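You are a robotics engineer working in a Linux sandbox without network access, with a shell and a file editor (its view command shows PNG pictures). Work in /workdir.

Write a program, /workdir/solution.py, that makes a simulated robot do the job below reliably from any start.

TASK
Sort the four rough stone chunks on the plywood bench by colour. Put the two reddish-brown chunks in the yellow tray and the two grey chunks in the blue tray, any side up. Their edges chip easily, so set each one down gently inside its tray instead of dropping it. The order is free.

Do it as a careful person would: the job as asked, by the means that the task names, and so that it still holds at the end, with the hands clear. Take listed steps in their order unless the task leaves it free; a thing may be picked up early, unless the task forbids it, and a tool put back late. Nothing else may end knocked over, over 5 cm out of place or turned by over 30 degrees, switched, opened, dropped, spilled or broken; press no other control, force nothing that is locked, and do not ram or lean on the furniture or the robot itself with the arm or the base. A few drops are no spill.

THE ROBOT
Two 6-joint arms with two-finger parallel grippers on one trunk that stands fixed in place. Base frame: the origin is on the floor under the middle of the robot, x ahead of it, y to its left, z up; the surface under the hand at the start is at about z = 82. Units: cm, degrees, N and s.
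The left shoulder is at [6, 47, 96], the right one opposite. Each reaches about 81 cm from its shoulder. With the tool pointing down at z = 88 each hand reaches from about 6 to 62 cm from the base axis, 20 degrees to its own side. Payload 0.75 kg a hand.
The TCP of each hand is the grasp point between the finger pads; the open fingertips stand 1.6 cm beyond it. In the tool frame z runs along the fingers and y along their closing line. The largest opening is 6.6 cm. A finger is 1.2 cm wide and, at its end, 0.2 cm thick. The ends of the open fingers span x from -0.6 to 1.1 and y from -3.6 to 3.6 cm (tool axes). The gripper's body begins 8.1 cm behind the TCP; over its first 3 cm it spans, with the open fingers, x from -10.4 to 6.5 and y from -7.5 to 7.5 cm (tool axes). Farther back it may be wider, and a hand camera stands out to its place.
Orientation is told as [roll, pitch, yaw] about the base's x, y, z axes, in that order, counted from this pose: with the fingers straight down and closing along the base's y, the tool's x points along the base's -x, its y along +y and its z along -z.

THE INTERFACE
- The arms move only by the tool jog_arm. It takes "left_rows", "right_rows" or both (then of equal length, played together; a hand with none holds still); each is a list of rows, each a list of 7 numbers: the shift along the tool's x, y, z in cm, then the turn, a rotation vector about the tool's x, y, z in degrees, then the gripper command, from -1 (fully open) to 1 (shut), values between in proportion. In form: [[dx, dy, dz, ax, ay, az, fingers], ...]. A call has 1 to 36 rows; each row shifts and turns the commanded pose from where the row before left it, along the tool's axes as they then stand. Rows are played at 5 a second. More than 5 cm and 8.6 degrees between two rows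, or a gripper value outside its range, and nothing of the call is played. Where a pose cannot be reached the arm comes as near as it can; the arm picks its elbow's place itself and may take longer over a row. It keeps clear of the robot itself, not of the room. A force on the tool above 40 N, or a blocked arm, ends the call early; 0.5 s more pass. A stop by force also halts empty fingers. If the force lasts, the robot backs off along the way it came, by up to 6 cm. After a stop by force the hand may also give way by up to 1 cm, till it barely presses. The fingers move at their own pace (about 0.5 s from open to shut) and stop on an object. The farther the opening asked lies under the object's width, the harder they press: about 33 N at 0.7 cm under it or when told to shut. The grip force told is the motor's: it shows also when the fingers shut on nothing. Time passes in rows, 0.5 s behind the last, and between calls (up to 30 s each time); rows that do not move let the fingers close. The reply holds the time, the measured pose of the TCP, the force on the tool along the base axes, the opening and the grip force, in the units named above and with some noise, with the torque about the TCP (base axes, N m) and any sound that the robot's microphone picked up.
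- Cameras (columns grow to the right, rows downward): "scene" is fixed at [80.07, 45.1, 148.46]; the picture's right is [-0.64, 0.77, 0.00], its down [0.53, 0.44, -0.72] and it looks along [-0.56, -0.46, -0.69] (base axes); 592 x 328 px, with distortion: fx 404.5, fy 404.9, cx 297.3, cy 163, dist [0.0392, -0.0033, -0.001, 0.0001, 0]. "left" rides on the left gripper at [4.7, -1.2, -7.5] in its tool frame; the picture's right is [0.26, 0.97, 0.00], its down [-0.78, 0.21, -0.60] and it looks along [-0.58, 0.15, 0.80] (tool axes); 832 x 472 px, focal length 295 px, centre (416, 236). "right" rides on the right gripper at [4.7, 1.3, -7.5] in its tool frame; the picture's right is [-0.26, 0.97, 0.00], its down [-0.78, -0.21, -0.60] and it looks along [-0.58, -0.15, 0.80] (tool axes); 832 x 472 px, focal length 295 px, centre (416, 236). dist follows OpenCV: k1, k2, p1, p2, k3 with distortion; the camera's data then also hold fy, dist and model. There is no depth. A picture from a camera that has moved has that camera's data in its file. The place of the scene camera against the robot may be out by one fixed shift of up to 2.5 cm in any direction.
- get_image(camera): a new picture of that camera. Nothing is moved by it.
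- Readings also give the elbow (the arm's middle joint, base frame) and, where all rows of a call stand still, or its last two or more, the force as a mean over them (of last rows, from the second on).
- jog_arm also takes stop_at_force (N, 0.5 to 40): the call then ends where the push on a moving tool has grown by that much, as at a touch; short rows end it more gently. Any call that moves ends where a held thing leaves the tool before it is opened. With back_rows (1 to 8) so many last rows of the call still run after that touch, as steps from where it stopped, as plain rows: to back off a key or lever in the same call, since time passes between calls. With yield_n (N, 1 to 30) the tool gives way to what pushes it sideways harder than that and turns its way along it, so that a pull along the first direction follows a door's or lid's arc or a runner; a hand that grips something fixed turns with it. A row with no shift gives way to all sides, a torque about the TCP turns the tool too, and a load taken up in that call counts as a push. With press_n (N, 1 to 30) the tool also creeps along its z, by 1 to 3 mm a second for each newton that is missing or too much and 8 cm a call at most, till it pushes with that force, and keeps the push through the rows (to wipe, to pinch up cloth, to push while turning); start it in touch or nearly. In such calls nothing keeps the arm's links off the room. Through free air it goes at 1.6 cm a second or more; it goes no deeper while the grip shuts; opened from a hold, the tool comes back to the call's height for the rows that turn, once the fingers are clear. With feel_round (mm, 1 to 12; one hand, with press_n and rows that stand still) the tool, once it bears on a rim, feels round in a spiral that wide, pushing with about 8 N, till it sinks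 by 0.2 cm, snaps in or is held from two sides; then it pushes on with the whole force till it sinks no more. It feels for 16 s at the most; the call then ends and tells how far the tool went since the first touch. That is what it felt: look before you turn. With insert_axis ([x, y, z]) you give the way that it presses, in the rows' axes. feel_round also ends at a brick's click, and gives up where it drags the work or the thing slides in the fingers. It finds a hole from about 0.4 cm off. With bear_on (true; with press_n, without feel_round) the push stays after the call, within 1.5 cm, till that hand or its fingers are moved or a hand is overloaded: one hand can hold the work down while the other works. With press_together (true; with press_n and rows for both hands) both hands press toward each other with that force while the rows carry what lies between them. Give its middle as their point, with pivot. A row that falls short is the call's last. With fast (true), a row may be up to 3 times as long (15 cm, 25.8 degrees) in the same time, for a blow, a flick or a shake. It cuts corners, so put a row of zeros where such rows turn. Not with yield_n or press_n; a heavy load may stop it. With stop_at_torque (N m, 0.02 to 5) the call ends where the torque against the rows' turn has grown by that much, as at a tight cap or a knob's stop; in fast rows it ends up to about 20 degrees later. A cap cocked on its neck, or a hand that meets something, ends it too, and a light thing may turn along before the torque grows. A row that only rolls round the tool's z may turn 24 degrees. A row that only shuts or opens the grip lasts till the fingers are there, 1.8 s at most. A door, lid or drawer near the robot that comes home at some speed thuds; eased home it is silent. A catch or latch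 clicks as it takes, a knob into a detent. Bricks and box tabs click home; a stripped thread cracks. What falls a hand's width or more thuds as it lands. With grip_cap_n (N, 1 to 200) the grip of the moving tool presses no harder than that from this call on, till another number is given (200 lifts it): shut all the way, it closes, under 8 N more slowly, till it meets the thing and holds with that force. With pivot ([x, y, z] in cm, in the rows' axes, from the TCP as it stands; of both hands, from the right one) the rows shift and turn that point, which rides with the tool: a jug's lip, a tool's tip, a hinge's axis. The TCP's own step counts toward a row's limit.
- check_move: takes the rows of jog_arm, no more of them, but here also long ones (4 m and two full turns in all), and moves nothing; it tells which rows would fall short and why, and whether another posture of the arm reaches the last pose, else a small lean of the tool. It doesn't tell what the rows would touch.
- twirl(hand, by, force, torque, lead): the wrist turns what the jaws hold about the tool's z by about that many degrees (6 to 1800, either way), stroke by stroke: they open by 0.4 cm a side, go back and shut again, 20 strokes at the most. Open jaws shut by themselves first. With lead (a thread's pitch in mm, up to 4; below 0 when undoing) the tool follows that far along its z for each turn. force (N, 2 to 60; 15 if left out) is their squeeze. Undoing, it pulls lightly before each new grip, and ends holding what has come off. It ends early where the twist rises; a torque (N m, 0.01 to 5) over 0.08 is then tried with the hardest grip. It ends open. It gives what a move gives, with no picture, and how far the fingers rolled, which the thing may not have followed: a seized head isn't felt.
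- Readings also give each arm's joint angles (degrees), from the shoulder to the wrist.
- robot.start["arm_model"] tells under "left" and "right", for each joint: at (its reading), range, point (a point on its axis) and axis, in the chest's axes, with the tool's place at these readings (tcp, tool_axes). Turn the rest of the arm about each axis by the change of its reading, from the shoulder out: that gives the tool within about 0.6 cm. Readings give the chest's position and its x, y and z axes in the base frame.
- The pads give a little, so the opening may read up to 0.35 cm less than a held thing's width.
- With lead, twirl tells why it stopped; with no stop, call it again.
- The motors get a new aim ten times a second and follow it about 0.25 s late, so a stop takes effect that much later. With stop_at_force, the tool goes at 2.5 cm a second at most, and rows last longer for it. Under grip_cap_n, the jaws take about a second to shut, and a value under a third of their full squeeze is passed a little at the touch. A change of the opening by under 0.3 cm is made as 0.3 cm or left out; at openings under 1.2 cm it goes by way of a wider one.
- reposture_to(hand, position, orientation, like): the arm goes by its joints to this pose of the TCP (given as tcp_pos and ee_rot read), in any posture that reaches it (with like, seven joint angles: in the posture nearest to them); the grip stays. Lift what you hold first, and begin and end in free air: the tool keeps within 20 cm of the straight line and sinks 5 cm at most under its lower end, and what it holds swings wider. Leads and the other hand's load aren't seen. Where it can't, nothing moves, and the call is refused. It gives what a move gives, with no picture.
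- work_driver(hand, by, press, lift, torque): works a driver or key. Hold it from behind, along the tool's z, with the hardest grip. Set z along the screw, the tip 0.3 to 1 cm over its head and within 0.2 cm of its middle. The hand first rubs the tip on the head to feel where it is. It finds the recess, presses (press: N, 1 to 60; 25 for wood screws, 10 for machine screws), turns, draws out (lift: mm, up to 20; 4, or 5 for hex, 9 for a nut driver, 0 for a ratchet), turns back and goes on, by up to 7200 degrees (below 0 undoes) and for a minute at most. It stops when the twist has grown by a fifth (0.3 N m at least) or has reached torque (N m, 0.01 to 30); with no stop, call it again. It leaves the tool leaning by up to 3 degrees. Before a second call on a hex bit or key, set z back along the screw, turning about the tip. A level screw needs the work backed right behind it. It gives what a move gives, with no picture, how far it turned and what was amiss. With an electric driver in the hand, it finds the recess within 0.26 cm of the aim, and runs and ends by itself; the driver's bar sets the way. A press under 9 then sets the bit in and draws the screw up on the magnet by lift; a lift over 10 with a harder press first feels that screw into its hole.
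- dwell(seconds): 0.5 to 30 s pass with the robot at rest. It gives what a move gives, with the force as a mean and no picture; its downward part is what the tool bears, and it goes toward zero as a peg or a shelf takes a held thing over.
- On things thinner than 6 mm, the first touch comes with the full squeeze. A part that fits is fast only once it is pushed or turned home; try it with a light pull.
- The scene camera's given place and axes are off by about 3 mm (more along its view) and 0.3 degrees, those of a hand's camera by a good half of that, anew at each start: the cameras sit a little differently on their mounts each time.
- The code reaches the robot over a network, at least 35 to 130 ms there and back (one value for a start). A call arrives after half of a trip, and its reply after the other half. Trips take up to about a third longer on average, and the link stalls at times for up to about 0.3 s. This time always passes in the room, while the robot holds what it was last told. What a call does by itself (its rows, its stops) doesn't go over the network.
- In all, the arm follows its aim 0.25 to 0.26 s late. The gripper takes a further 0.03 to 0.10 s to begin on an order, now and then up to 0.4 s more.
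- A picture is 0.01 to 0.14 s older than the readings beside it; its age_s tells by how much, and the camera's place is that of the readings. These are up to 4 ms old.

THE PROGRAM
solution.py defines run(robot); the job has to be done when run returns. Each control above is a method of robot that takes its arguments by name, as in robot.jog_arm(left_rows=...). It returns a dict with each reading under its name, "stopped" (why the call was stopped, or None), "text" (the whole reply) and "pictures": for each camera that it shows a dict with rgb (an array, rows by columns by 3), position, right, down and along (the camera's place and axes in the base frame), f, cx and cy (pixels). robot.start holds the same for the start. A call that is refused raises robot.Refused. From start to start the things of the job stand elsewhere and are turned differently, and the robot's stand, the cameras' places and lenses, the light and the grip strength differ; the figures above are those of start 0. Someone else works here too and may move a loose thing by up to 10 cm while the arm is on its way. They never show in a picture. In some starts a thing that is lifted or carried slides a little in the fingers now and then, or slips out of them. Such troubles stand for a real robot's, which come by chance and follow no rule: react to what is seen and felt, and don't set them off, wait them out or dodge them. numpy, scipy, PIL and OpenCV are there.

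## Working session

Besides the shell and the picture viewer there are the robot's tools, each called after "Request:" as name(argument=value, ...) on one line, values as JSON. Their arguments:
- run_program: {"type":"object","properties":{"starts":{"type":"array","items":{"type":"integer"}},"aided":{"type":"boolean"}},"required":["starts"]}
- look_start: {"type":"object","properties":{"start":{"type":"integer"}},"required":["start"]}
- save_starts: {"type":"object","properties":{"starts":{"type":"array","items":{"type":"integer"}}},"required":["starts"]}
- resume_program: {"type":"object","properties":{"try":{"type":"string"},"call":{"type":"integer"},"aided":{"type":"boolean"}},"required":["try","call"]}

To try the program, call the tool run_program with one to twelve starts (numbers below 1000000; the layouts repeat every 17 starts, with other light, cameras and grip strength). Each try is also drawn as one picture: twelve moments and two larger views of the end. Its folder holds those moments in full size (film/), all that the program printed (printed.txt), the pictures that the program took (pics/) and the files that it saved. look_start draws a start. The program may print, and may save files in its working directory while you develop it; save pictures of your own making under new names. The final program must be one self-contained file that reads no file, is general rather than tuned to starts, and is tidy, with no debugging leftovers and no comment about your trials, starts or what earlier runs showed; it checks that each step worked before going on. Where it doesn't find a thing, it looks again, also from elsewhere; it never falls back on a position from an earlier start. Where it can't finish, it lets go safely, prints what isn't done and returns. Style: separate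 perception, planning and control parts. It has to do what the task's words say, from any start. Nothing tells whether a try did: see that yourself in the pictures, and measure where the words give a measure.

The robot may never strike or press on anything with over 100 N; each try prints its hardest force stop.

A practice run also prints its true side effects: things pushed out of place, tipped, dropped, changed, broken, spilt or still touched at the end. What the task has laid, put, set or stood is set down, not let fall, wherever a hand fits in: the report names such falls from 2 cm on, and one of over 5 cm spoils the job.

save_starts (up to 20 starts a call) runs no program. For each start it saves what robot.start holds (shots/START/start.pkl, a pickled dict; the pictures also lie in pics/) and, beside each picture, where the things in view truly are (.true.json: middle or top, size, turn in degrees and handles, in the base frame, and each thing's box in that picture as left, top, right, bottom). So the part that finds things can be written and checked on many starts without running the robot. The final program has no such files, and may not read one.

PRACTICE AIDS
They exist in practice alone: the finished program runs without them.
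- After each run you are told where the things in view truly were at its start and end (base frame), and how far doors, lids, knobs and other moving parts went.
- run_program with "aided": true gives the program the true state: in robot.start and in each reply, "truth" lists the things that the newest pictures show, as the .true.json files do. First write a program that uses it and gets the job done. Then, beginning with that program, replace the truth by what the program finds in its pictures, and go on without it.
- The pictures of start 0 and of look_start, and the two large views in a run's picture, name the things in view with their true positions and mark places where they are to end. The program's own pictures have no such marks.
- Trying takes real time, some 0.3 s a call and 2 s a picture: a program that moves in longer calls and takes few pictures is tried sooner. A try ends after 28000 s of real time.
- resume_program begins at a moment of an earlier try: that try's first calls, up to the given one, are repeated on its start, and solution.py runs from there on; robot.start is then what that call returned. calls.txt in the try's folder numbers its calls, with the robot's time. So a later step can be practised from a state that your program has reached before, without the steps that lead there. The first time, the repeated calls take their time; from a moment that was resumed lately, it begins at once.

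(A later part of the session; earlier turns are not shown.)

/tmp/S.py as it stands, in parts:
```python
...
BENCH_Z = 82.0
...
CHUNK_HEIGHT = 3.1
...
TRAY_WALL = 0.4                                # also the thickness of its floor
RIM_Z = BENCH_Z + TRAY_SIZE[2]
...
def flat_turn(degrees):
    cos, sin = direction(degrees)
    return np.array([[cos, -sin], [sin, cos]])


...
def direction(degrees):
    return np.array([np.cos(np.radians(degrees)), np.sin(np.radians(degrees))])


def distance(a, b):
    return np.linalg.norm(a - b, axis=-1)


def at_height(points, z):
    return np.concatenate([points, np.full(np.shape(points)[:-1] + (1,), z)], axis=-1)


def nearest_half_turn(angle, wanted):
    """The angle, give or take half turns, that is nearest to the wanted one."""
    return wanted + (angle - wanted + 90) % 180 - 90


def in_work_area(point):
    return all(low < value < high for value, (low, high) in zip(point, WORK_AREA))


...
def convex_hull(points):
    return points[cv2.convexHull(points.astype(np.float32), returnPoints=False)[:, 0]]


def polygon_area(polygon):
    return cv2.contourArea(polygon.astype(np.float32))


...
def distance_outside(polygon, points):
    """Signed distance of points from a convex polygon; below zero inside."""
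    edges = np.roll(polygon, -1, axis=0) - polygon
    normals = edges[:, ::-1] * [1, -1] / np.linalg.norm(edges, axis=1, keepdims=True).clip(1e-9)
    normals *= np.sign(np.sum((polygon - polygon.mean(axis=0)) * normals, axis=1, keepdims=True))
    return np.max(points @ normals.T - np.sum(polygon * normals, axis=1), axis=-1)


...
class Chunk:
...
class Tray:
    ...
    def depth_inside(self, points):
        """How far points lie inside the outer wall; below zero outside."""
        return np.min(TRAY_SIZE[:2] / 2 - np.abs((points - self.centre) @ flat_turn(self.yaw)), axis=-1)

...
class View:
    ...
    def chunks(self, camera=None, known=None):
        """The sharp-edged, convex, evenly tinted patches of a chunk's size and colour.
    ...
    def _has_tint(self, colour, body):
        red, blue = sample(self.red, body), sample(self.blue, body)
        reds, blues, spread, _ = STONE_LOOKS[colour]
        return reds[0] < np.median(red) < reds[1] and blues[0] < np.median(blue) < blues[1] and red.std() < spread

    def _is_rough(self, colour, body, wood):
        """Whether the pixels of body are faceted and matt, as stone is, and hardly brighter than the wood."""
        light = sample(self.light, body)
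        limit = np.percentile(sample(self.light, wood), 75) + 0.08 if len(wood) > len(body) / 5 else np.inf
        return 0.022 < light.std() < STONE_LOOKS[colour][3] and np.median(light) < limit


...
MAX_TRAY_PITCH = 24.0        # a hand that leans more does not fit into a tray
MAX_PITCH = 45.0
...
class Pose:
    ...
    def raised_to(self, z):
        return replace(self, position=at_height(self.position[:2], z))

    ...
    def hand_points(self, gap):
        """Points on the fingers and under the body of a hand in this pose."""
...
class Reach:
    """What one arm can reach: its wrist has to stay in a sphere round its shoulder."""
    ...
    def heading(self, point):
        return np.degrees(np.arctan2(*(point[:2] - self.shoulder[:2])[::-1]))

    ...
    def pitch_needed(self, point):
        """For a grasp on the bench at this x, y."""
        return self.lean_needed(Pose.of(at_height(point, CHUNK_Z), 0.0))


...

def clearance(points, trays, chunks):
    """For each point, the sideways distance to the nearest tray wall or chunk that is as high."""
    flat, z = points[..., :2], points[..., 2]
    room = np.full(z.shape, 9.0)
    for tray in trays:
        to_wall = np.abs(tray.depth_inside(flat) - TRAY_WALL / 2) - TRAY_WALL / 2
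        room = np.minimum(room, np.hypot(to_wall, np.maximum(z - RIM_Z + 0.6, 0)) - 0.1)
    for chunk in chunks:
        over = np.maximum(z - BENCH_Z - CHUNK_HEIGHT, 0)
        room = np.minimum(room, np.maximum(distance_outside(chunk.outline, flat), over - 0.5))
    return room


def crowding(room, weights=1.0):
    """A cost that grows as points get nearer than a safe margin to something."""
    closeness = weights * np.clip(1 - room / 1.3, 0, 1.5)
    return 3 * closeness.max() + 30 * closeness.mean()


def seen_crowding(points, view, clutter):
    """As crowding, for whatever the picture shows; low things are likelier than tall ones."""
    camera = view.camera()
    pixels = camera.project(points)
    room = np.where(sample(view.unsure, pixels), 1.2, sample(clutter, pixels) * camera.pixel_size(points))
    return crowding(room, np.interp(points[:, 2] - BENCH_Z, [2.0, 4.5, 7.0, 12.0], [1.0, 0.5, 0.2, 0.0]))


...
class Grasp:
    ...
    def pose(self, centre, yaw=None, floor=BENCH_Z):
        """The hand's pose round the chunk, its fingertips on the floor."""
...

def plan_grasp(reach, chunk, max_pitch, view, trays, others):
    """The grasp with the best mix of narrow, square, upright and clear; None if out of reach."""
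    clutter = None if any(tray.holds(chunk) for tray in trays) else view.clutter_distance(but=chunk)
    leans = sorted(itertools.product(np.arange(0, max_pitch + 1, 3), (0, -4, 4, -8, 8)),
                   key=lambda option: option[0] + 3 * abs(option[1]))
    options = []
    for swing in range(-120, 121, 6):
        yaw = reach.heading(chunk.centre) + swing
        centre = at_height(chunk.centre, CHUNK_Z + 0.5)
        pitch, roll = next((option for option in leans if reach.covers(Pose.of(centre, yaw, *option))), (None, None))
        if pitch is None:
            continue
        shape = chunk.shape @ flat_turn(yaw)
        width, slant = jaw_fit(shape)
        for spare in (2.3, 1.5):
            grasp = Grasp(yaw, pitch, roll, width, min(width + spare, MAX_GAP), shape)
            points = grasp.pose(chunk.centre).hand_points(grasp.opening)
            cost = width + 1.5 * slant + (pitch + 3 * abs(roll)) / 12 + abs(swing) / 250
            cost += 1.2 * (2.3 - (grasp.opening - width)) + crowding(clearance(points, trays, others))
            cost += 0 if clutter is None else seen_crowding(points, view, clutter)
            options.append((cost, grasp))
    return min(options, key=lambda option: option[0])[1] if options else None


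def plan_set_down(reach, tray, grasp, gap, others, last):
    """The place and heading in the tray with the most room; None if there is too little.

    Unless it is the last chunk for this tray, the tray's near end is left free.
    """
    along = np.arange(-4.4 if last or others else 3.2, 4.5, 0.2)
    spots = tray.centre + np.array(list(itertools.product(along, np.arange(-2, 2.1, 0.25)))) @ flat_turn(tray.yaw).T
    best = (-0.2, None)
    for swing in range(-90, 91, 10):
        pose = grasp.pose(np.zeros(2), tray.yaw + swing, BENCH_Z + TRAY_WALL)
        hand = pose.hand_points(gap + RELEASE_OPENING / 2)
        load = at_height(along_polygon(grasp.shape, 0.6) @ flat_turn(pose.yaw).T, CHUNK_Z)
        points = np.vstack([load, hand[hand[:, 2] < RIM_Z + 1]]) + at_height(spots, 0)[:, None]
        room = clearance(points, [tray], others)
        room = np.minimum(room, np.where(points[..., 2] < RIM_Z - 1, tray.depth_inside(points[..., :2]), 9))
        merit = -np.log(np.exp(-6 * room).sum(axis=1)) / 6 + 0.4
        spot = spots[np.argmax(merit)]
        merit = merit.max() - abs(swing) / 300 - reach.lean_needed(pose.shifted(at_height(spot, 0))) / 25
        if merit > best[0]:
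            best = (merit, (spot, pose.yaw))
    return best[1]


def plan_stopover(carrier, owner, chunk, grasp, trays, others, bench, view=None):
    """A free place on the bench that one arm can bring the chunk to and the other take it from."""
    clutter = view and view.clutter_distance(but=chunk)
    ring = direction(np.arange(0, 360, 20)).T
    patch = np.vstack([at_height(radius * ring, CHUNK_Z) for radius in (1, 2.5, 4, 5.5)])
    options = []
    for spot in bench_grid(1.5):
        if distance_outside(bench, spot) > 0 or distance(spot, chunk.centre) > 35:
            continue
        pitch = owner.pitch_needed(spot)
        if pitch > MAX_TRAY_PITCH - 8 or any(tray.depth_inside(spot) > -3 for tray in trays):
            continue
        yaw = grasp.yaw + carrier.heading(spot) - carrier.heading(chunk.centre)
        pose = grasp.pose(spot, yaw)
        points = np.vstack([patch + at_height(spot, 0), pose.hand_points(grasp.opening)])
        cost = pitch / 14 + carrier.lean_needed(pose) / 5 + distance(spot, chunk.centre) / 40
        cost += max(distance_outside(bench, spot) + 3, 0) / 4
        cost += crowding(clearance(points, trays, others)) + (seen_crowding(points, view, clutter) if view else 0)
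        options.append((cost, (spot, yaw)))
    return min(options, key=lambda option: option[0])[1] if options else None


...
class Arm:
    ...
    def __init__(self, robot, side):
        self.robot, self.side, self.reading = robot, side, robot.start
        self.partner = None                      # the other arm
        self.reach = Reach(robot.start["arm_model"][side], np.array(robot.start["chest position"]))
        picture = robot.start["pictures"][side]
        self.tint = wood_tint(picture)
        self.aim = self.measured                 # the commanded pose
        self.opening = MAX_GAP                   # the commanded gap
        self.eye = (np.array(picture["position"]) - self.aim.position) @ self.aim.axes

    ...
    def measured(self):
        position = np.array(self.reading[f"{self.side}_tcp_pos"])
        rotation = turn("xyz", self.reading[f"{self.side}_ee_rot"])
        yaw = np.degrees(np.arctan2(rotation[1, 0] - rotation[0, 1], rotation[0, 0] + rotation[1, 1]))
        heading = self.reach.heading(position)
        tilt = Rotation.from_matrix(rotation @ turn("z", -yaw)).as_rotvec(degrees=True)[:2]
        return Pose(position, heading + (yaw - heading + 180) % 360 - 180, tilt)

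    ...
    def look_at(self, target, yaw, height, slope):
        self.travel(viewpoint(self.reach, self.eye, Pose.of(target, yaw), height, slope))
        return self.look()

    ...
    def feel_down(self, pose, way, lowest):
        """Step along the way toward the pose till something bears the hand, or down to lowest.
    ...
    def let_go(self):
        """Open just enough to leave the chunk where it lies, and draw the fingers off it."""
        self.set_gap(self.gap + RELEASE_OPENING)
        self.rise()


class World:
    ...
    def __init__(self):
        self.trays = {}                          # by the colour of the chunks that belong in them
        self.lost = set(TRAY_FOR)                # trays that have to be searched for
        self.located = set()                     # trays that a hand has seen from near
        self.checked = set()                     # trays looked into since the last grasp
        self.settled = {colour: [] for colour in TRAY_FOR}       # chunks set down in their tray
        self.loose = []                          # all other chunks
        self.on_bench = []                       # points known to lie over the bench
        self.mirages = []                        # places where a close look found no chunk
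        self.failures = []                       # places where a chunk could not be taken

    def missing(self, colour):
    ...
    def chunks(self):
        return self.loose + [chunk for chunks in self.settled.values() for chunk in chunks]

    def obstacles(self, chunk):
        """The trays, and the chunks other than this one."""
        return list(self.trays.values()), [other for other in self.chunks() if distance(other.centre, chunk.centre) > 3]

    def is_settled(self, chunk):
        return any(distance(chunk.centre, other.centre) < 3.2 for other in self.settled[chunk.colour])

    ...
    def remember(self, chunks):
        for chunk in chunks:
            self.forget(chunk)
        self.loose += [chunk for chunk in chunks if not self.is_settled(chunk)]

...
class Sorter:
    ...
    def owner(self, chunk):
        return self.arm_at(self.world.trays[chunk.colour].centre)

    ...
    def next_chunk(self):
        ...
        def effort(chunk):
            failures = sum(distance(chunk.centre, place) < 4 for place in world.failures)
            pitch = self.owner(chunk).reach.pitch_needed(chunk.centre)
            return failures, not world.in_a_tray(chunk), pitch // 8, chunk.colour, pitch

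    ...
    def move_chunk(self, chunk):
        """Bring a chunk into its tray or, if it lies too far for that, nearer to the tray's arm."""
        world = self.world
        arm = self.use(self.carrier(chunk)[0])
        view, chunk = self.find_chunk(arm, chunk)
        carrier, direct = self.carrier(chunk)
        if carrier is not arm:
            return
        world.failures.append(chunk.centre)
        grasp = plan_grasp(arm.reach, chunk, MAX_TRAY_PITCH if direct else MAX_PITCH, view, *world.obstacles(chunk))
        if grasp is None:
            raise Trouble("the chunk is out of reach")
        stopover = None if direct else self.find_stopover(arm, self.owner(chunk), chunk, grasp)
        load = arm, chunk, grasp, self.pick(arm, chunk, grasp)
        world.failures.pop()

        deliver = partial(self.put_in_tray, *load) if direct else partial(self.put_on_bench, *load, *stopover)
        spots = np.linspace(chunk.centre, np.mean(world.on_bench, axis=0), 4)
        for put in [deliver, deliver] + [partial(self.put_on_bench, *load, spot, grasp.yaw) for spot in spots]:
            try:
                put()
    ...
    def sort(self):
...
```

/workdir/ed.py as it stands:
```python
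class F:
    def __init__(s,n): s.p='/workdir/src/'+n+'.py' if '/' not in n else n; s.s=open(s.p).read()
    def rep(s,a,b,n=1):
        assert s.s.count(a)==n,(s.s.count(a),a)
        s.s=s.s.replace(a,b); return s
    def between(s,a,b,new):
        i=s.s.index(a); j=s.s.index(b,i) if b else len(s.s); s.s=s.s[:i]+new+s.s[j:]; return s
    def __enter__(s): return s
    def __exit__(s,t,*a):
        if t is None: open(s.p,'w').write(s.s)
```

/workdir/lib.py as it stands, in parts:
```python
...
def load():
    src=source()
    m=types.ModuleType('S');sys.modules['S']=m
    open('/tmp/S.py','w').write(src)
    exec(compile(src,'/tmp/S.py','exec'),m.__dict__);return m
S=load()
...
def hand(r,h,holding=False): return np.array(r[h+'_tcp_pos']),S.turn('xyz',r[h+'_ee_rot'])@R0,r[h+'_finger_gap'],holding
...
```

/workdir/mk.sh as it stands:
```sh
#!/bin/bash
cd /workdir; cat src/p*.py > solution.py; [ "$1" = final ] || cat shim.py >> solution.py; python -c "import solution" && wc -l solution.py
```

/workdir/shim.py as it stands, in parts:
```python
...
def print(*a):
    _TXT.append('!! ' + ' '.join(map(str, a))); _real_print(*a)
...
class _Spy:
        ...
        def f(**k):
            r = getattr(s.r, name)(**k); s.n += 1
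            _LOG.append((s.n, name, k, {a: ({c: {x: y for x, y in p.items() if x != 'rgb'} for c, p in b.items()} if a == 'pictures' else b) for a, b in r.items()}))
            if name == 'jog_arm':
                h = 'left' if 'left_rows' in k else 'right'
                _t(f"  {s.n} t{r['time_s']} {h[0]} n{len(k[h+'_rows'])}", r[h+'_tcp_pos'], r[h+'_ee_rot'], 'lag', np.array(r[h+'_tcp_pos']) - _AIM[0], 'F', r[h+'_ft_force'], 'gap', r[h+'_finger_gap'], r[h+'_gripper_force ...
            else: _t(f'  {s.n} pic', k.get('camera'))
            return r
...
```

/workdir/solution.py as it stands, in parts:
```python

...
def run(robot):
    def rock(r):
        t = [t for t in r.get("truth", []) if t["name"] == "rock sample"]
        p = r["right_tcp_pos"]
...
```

Request:
resume_program(try="014_start38", call=27, aided=true)

```text
start 38: the program ran to its end; ended at 40 s after 12 calls; force stops 0; side effects: rock is still touched; picture: runs/016_start38/film.png
truly, at the start (base frame, cm): rock sample middle [33.3, -1.6, 83.5], turned -101.0 degrees; parts tray middle [46.6, 25.9, 84.0], turned -82.0 degrees; rock sample middle [35.8, -9.4, 83.5], turned 58.0 degrees; parts tray middle [42.8, -24.4, 84.0], turned -121.0 degrees; rock sample middle [40.6, 13.2, 83.5], turned 148.0 degrees; rock sample middle [45.1, -9.8, 83.5], turned -151.0 degrees; circuit board middle [59.2, 8.3, 82.8], turned -92.0 degrees; blue servo horn middle [58.7, 24.8, 86.3], turned to -40.0 degrees (shut -80.0, open 80.0); battery cell middle [59.0, -23.7, 85.2], turned -70.0 degrees; circuit board middle [59.2, -11.7, 82.8], turned -89.0 degrees; circuit board middle [59.2, -1.7, 82.8], turned -90.0 degrees; servo middle [59.0, 26.3, 83.8], turned -86.0 degrees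; servo middle [59.0, 34.3, 83.8], turned -96.0 degrees; servo tester dial middle [70.0, 19.0, 88.2], turned to 0.0 degrees (shut 0.0, open 120.0); board programmer flash key middle [69.2, -12.5, 86.5], slid to -0.0 (shut 0.0, open 0.3); board programmer safety lid middle [71.3, -0.2, 87.6], turned to -0.0 degrees (shut 0.0, open 100.0)
truly, at the end (base frame, cm): rock sample middle [33.3, -1.6, 83.5], turned -101.0 degrees; parts tray middle [46.6, 25.9, 84.0], turned -82.0 degrees; rock sample middle [35.8, -9.4, 83.5], turned 58.0 degrees; parts tray middle [42.8, -24.4, 84.0], turned -121.0 degrees; rock sample middle [40.6, 13.2, 83.5], turned 148.0 degrees; rock sample middle [44.8, -9.9, 94.5], turned -149.0 degrees; circuit board middle [59.2, -11.7, 82.8], turned -89.0 degrees; circuit board middle [59.2, -1.7, 82.8], turned -90.0 degrees; battery cell middle [59.0, -23.7, 85.2], turned -70.0 degrees; board programmer flash key middle [69.2, -12.5, 86.5], slid to -0.0 (shut 0.0, open 0.3); circuit board middle [59.2, 8.3, 82.8], turned -92.0 degrees; board programmer safety lid middle [71.3, -0.2, 87.6], turned to -0.0 degrees (shut 0.0, open 100.0); board programmer firmware dial middle [74.2, -10.6, 87.2], turned to 0.0 degrees (shut 0.0, open 120.0); cell tester contact arm middle [72.4, -25.0, 93.5], turned to 110.0 degrees (shut 0.0, open 110.0); cell tester test key middle [70.2, -33.0, 86.7], slid to -0.0 (shut 0.0, open 0.3); battery cell middle [59.0, -41.7, 85.2], turned -70.0 degrees
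truly, parts that move: blue servo horn turns from -80 (shut) to 80 (open) degrees: -40 at the start, -40 to -40 on the way, -40 at the end; servo tester dial turns from 0 (shut) to 120 (open) degrees: 0 at the start, 0 to 0 on the way, 0 at the end; board programmer flash key slides from 0 (shut) to 3 (open) mm: -0 at the start, -0 to -0 on the way, -0 at the end; board programmer safety lid turns from 0 (shut) to 100 (open) degrees: -0 at the start, -0 to -0 on the way, -0 at the end; board programmer firmware dial turns from 0 (shut) to 120 (open) degrees: 0 at the start, 0 to 0 on the way, 0 at the end; cell tester contact arm turns from 0 (shut) to 110 (open) degrees: 110 at the start, 110 to 110 on the way, 110 at the end; cell tester test key slides from 0 (shut) to 3 (open) mm: -0 at the start, -0 to -0 on the way, -0 at the end
34.5 [44.95, -9.65, 84.77] 4.15 23.1 ([44.6, -10.1, 84.4], 3, -150.0) 
35.3 [44.95, -9.68, 86.02] 4.15 22.8 ([44.6, -10.2, 85.6], 3, -150.0) 
36.2 [44.99, -9.63, 87.78] 4.15 22.6 ([44.6, -10.1, 87.4], 3, -150.0) 
37.4 [45.09, -9.55, 91.18] 4.15 23.1 ([44.7, -10.0, 90.8], 3, -149.0) 
38.4 [45.21, -9.41, 94.69] 4.15 22.6 ([44.8, -9.9, 94.3], 3, -149.0) 
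40.1 [45.24, -9.4, 94.87] 4.15 22.9 ([44.8, -9.9, 94.5], 3, -149.0)
```

```bash
cd /workdir && sed -i 's/for rows in (.*):/for rows in (ROWS, ROWS[-1:]*3):/' solution.py && grep "for rows" solution.py
```

```text
    for rows in (ROWS, ROWS[-1:]*3):
```

Request:
resume_program(try="014_start38", call=27, aided=true)

```text
start 38: the program ran to its end; ended at 37 s after 4 calls; force stops 0; side effects: rock is still touched; picture: runs/017_start38/film.png
truly, at the start (base frame, cm): rock sample middle [33.3, -1.6, 83.5], turned -101.0 degrees; parts tray middle [46.6, 25.9, 84.0], turned -82.0 degrees; rock sample middle [35.8, -9.4, 83.5], turned 58.0 degrees; parts tray middle [42.8, -24.4, 84.0], turned -121.0 degrees; rock sample middle [40.6, 13.2, 83.5], turned 148.0 degrees; rock sample middle [45.1, -9.8, 83.5], turned -151.0 degrees; circuit board middle [59.2, 8.3, 82.8], turned -92.0 degrees; blue servo horn middle [58.7, 24.8, 86.3], turned to -40.0 degrees (shut -80.0, open 80.0); battery cell middle [59.0, -23.7, 85.2], turned -70.0 degrees; circuit board middle [59.2, -11.7, 82.8], turned -89.0 degrees; circuit board middle [59.2, -1.7, 82.8], turned -90.0 degrees; servo middle [59.0, 26.3, 83.8], turned -86.0 degrees; servo middle [59.0, 34.3, 83.8], turned -96.0 degrees; servo tester dial middle [70.0, 19.0, 88.2], turned to 0.0 degrees (shut 0.0, open 120.0); board programmer flash key middle [69.2, -12.5, 86.5], slid to -0.0 (shut 0.0, open 0.3); board programmer safety lid middle [71.3, -0.2, 87.6], turned to -0.0 degrees (shut 0.0, open 100.0)
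truly, at the end (base frame, cm): rock sample middle [33.3, -1.6, 83.5], turned -101.0 degrees; parts tray middle [46.6, 25.9, 84.0], turned -82.0 degrees; rock sample middle [35.8, -9.4, 83.5], turned 58.0 degrees; parts tray middle [42.8, -24.4, 84.0], turned -121.0 degrees; rock sample middle [40.6, 13.2, 83.5], turned 148.0 degrees; rock sample middle [44.7, -10.0, 90.9], turned -150.0 degrees; circuit board middle [59.2, -11.7, 82.8], turned -89.0 degrees; circuit board middle [59.2, -1.7, 82.8], turned -90.0 degrees; battery cell middle [59.0, -23.7, 85.2], turned -70.0 degrees; circuit board middle [59.2, 8.3, 82.8], turned -92.0 degrees; board programmer flash key middle [69.2, -12.5, 86.5], slid to -0.0 (shut 0.0, open 0.3); board programmer safety lid middle [71.3, -0.2, 87.6], turned to -0.0 degrees (shut 0.0, open 100.0); board programmer firmware dial middle [74.2, -10.6, 87.2], turned to 0.0 degrees (shut 0.0, open 120.0); cell tester contact arm middle [72.4, -25.0, 93.5], turned to 110.0 degrees (shut 0.0, open 110.0); cell tester test key middle [70.2, -33.0, 86.7], slid to -0.0 (shut 0.0, open 0.3); battery cell middle [59.0, -41.7, 85.2], turned -70.0 degrees
truly, parts that move: blue servo horn turns from -80 (shut) to 80 (open) degrees: -40 at the start, -40 to -40 on the way, -40 at the end; servo tester dial turns from 0 (shut) to 120 (open) degrees: 0 at the start, 0 to 0 on the way, 0 at the end; board programmer flash key slides from 0 (shut) to 3 (open) mm: -0 at the start, -0 to -0 on the way, -0 at the end; board programmer safety lid turns from 0 (shut) to 100 (open) degrees: -0 at the start, -0 to -0 on the way, -0 at the end; board programmer firmware dial turns from 0 (shut) to 120 (open) degrees: 0 at the start, 0 to 0 on the way, 0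 at the end; cell tester contact arm turns from 0 (shut) to 110 (open) degrees: 110 at the start, 110 to 110 on the way, 110 at the end; cell tester test key slides from 0 (shut) to 3 (open) mm: -0 at the start, -0 to -0 on the way, -0 at the end
35.3 [45.11, -9.5, 91.2] 4.15 23.1 ([44.7, -10.0, 90.8], 3, -150.0) 
36.5 [45.13, -9.49, 91.29] 4.15 22.8 ([44.7, -10.0, 90.9], 3, -150.0)
```

```bash
cd /workdir && python - <<'E'
from ed import F
with F('p3_plan') as f:
    f.between('def clearance(','def crowding','''def clearance(points, origin, trays, chunks):
    """For each point, the distance to the nearest tray wall or chunk; below zero beyond it, seen from origin."""
    flat, z = points[..., :2], points[..., 2]
    room = np.full(z.shape, 9.0)
    for tray in trays:
        depth = tray.depth_inside(flat)
        to_wall = depth - TRAY_WALL if tray.depth_inside(origin) > 0 else -depth
        over = z - RIM_Z + 0.6
        room = np.minimum(room, np.where(over > 0, np.hypot(np.maximum(to_wall, 0), over), to_wall) - 0.1)
    for chunk in chunks:
        over = np.maximum(z - BENCH_Z - CHUNK_HEIGHT, 0)
        room = np.minimum(room, np.maximum(distance_outside(chunk.outline, flat), over - 0.5))
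    return room


''')
    f.rep('np.clip(1 - room / 1.3, 0, 1.5)','np.clip(1 - room / 1.3, 0, 2.5)')
    f.rep('''def plan_grasp(reach, chunk, max_pitch, view, trays, others):
    """The grasp with the best mix of narrow, square, upright and clear; None if out of reach."""''','''def plan_grasp(reach, chunk, max_pitch, view, failed_yaws, trays, others):
    """The grasp with the best mix of narrow, square, upright, clear and untried; None if out of reach."""''')
    f.rep('for spare in (2.3, 1.5):','for spare in (2.3, 1.6, 1.1):')
    f.rep('''            cost += 1.2 * (2.3 - (grasp.opening - width)) + crowding(clearance(points, trays, others))
''','''            cost += 1.2 * (2.3 - (grasp.opening - width)) + crowding(clearance(points, chunk.centre, trays, others))
            cost += 1.5 * sum(abs(nearest_half_turn(yaw - failed, 0)) < 20 for failed in failed_yaws)
''')
    f.rep('''        room = clearance(points, [tray], others)
        room = np.minimum(room, np.where(points[..., 2] < RIM_Z - 1, tray.depth_inside(points[..., :2]), 9))
''','''        room = clearance(points, tray.centre, [tray], others)
''')
    f.rep('''crowding(clearance(points, trays, others)) + (seen''','''crowding(clearance(points, spot, trays, others)) + (seen''')
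with F('p4_ctrl') as f:
    f.rep('''        self.failures = []                       # places where a chunk could not be taken
''','''        self.failures = []                       # place and heading of each grasp that failed
''')
    f.rep('''    def is_settled(self, chunk):''','''    def failed_yaws(self, chunk):
        return [yaw for place, yaw in self.failures if distance(chunk.centre, place) < 4]

    def is_settled(self, chunk):''')
    f.rep('''            failures = sum(distance(chunk.centre, place) < 4 for place in world.failures)
            pitch = self.owner(chunk).reach.pitch_needed(chunk.centre)
            return failures, not''','''            pitch = self.owner(chunk).reach.pitch_needed(chunk.centre)
            return len(world.failed_yaws(chunk)), not''')
    f.rep('''        world.failures.append(chunk.centre)
        grasp = plan_grasp(arm.reach, chunk, MAX_TRAY_PITCH if direct else MAX_PITCH, view, *world.obstacles(chunk))
''','''        grasp = plan_grasp(arm.reach, chunk, MAX_TRAY_PITCH if direct else MAX_PITCH, view,
                           world.failed_yaws(chunk), *world.obstacles(chunk))
        world.failures.append((chunk.centre, grasp.yaw if grasp else 0.0))
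''')
E
cat > t_plan.py <<'E'
"""In-tray grasps and set-downs: smallest true clearance of the planned hand."""
from lib import *
import pickle,time
s=pickle.load(open('shots/0/start.pkl','rb'))
reach=S.Reach(s['arm_model']['right'],np.array(s['chest position']))
rng=np.random.default_rng(1)
def rock(c):
    a=np.sort(np.arange(0,360,45)+rng.uniform(-15,15,8)); sh=S.convex_hull(S.direction(a).T*[2.75,2.2]*rng.uniform(.92,1.05,(8,1)))@S.flat_turn(rng.uniform(0,180))
    return S.Chunk('grey',np.array(c),sh,np.zeros(2),True,True,.2)
R=[];t0=time.time()
for i in range(60):
    tray=S.Tray('blue',np.array([rng.uniform(38,48),rng.uniform(-30,-15)]),0); tray.yaw=reach.heading(tray.centre)+rng.uniform(-90,90)
    while True:
        c=rock(tray.centre+S.flat_turn(tray.yaw)@[rng.uniform(-5,5),rng.uniform(-3,3)])
        if tray.depth_inside(c.outline).min()>.4: break
    g=S.plan_grasp(reach,c,24,None,[],[tray],[])
    P=g.pose(c.centre,floor=82.4).hand_points(g.opening)
    tip=P[P[:,2]<83.5]; low=P[P[:,2]<86]
    p1=S.plan_set_down(reach,tray,g,g.width+.2,[],False)
    c1=S.replace(c,centre=p1[0],shape=g.shape@S.flat_turn(p1[1]).T) if p1 else None
    p2=p1 and S.plan_set_down(reach,tray,g,g.width+.2,[c1],True)
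    R.append((tray.depth_inside(tip[:,:2]).min()-.4,tray.depth_inside(low[:,:2]).min()-.4,g.opening-g.width,g.width,p1 is not None,p2 is not None))
R=np.array(R);print(np.percentile(R,[0,5,25,50,100],axis=0),R[:,4:].mean(0),time.time()-t0)
E
python t_plan.py
```

```text
[[-1.   -2.35  1.1   3.86  1.    1.  ]
 [-0.03 -1.4   1.1   3.92  1.    1.  ]
 [ 0.72 -0.64  1.1   4.1   1.    1.  ]
 [ 1.32  0.03  1.1   4.32  1.    1.  ]
 [ 2.88  1.71  2.3   5.42  1.    1.  ]] [1. 1.] 39.07870650291443
```

```bash
cd /workdir && python - <<'E'
from ed import F
with F('p0_head') as f:
    f.rep('''    return np.array(list(itertools.product(*(np.arange(low, high, spacing) for low, high in WORK_AREA))))
''','''    return grid(*(np.arange(low, high, spacing) for low, high in WORK_AREA))
''')
    f.rep('''def bench_grid(spacing):''','''def grid(xs, ys):
    return np.array(list(itertools.product(xs, ys)), float)


def bench_grid(spacing):''')
with F('p1_perc') as f:
    f.rep('''        if not (in_work_area(centre) and 7.5 < polygon_area(shape) < 25 and short > 2.5 and long < 7 and solidity > 0.85):
            return None
''','''        right_size = 7.5 < polygon_area(shape) < 25 and short > 2.5 and long < 7
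        if not (in_work_area(centre) and right_size and solidity > 0.85):
            return None

''')
    f.rep('''        if not (self._has_tint(colour, body) and (expected or stands_free and self._is_rough(colour, body, ring[on_wood]))):
            return None
''','''        like_stone = stands_free and self._is_rough(colour, body, ring[on_wood])
        if not (self._has_tint(colour, body) and (expected or like_stone)):
            return None

''')
with F('p2_tray') as f:
    f.s='\n'+f.s.lstrip('\n').rstrip('\n')+'\n\n'
    f.rep('''    def cameras(v):
        """The hand's error is nearly the same in all views; the last view is the reference."""
''','''    # The unknowns v: the tray's x, y and yaw, the hand's skew (3) and error in height, and for
    # each view but the last a small sideways shift.
    def cameras(v):
''')
with F('p3_plan') as f:
    f.rep('''RELEASE_OPENING = 1.1
''','''MAX_SWING = 150.0            # how far the wrist may turn from the arm's own heading
RELEASE_OPENING = 1.1
''')
    f.rep('''    spots = tray.centre + np.array(list(itertools.product(along, np.arange(-2, 2.1, 0.25)))) @ flat_turn(tray.yaw).T
''','''    spots = tray.centre + grid(along, np.arange(-2, 2.1, 0.25)) @ flat_turn(tray.yaw).T
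''')
    f.rep('''    for swing in range(-90, 91, 10):
''','''    for swing in range(-90, 91, 10):
        if abs(tray.yaw + swing - reach.heading(tray.centre)) > MAX_SWING:
            continue
''')
    f.rep('''        merit = -np.log(np.exp(-6 * room).sum(axis=1)) / 6 + 0.4
''','''        merit = -np.log(np.exp(-6 * room).sum(axis=1)) / 6 + 0.4         # a soft minimum of the room
''')
    f.rep('''        cost += crowding(clearance(points, spot, trays, others)) + (seen_crowding(points, view, clutter) if view else 0)
''','''        cost += crowding(clearance(points, spot, trays, others))
        cost += seen_crowding(points, view, clutter) if view else 0
''')
with F('p4_ctrl') as f:
    f.rep('''LAGS = (0.6, 1.9)            # how far the hand stays above its command: when borne at least, when free at most
''','''MIN_BORNE_LAG = 0.6          # a hand that rests on something stays this far above its command
MAX_FREE_LAG = 1.9           # in free air it is never so far above it
''')
    f.rep('lag > (LAGS[0] if stalls >= 2 else LAGS[1])','lag > (MIN_BORNE_LAG if stalls >= 2 else MAX_FREE_LAG)')
    f.rep('''        return list(self.trays.values()), [other for other in self.chunks() if distance(other.centre, chunk.centre) > 3]
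''','''        others = [other for other in self.chunks() if distance(other.centre, chunk.centre) > 3]
        return list(self.trays.values()), others
''')
    f.rep('''        world, point = self.world, np.array(point, float)
''','''        world = self.world
''')
    f.rep('''            view = arm.look_at(at_height(chunk.centre, CHUNK_Z), arm.reach.heading(chunk.centre), height=98, slope=0.42)
''','''            heading = arm.reach.heading(chunk.centre)
            view = arm.look_at(at_height(chunk.centre, CHUNK_Z), heading, height=98, slope=0.42)
''')
    f.between('''        deliver = partial(self.put_in_tray''','''    def sort(self):''','''        deliver = partial(self.put_in_tray, *load) if direct else partial(self.put_on_bench, *load, *stopover)
        spots = np.linspace(chunk.centre, np.mean(world.on_bench, axis=0), 4)
        put_back = [partial(self.put_on_bench, *load, spot, grasp.yaw) for spot in spots]
        self.unload(arm, [deliver, deliver] + put_back)
        world.remember([replace(chunk, centre=arm.measured.position[:2])])
        if direct:
            world.located.discard(chunk.colour)

''')
    f.rep('''    # ---- the job
''','''    @staticmethod
    def unload(arm, ways):
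        """Try the ways of setting down in turn; if all fail, let go only where the chunk rests."""
        for put_down in ways:
            try:
                put_down()
            except Trouble as trouble:
                print(trouble)
            if not arm.holding:
                return
        with suppress(Trouble):
            arm.feel_down(arm.aim.raised_to(CHUNK_Z), DOWN, lowest=BENCH_Z)
        arm.let_go()

    # ---- the job
''')
    f.rep('''        world = self.world
        searches = [self.survey] + [partial(self.scan, point) for point in
                                    itertools.product((42, 54, 33), (8, -8, 24, -24, 42, -42))]
''','''        """Check trays, move chunks and search for what is missing, till nothing is left to do."""
        world = self.world
        lookouts = grid((42, 54, 33), (8, -8, 24, -24, 42, -42))
        searches = [self.survey] + [partial(self.scan, point) for point in lookouts]
''')
E
./mk.sh final; awk 'length>120{print FILENAME": "FNR": "length}' solution.py; python -m pyflakes solution.py 2>&1 | head; python -m pycodestyle --max-line-length=120 solution.py 2>&1 | head; grep -n -B3 -A2 "^# ====\|^class TrayFit" solution.py | cut -c1-100; python - <<'E'
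import ast,re
src=open('/workdir/solution.py').read()
t=ast.parse(src)
names=[n.name for n in ast.walk(t) if isinstance(n,(ast.FunctionDef,ast.ClassDef))]+[x.id for n in t.body if isinstance(n,ast.Assign) for x in n.targets if isinstance(x,ast.Name)]
print([n for n in names if len(re.findall(r'\b'+n+r'\b',src))<2])
E
```

```text
1222 solution.py
python3.13: No module named pyflakes
python3.13: No module named pycodestyle
42-                                           (-10.4, -4), (-4, -7.5), (3, -7.5), (6.5, -4))])
43-
44-
45:# ========================================================================= geometry
46-
47-def turn(axes, degrees):
--
121-                     for z, x0, x1, inner, outer in FINGER])
122-
123-
124:# ======================================================================= perception
125-
126-# Per colour of stone, relative to the plywood: the ranges of log(red / green) and of
--
409-
410-
411-@dataclass
412:class TrayFit:
413-    tray: Tray
414-    skew: np.ndarray         # how the hand truly is turned from its readings
--
482-    spread = np.linalg.inv(best.jac.T @ best.jac)[:2, :2]
483-    return TrayFit(tray, best.x[3:6], cameras(best.x)[-1], np.sqrt(np.linalg.eigvalsh(spread)[-1
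484-
485:# ========================================================================= planning
486-
487-FINGERS_DOWN = np.diag([-1.0, 1.0, -1.0])
--
699-    return min(options, key=lambda option: option[0])[1] if options else None
700-
701-
702:# ========================================================================== control
703-
704-TRAVEL_Z = 93.5              # hand and load pass over everything near the chunks
['run']
```

```bash
cd /workdir && echo >> src/p2_tray.py && ./mk.sh final && grep -n -B3 "^# ====.*planning" solution.py | cut -c1-80; grep -c -i "truth\|shim\|pickle\|open(" solution.py; cp solution.py final_v1.py
```

```text
1223 solution.py
483-    return TrayFit(tray, best.x[3:6], cameras(best.x)[-1], np.sqrt(np.linalg
484-
485-
486:# ========================================================================= 
0
```

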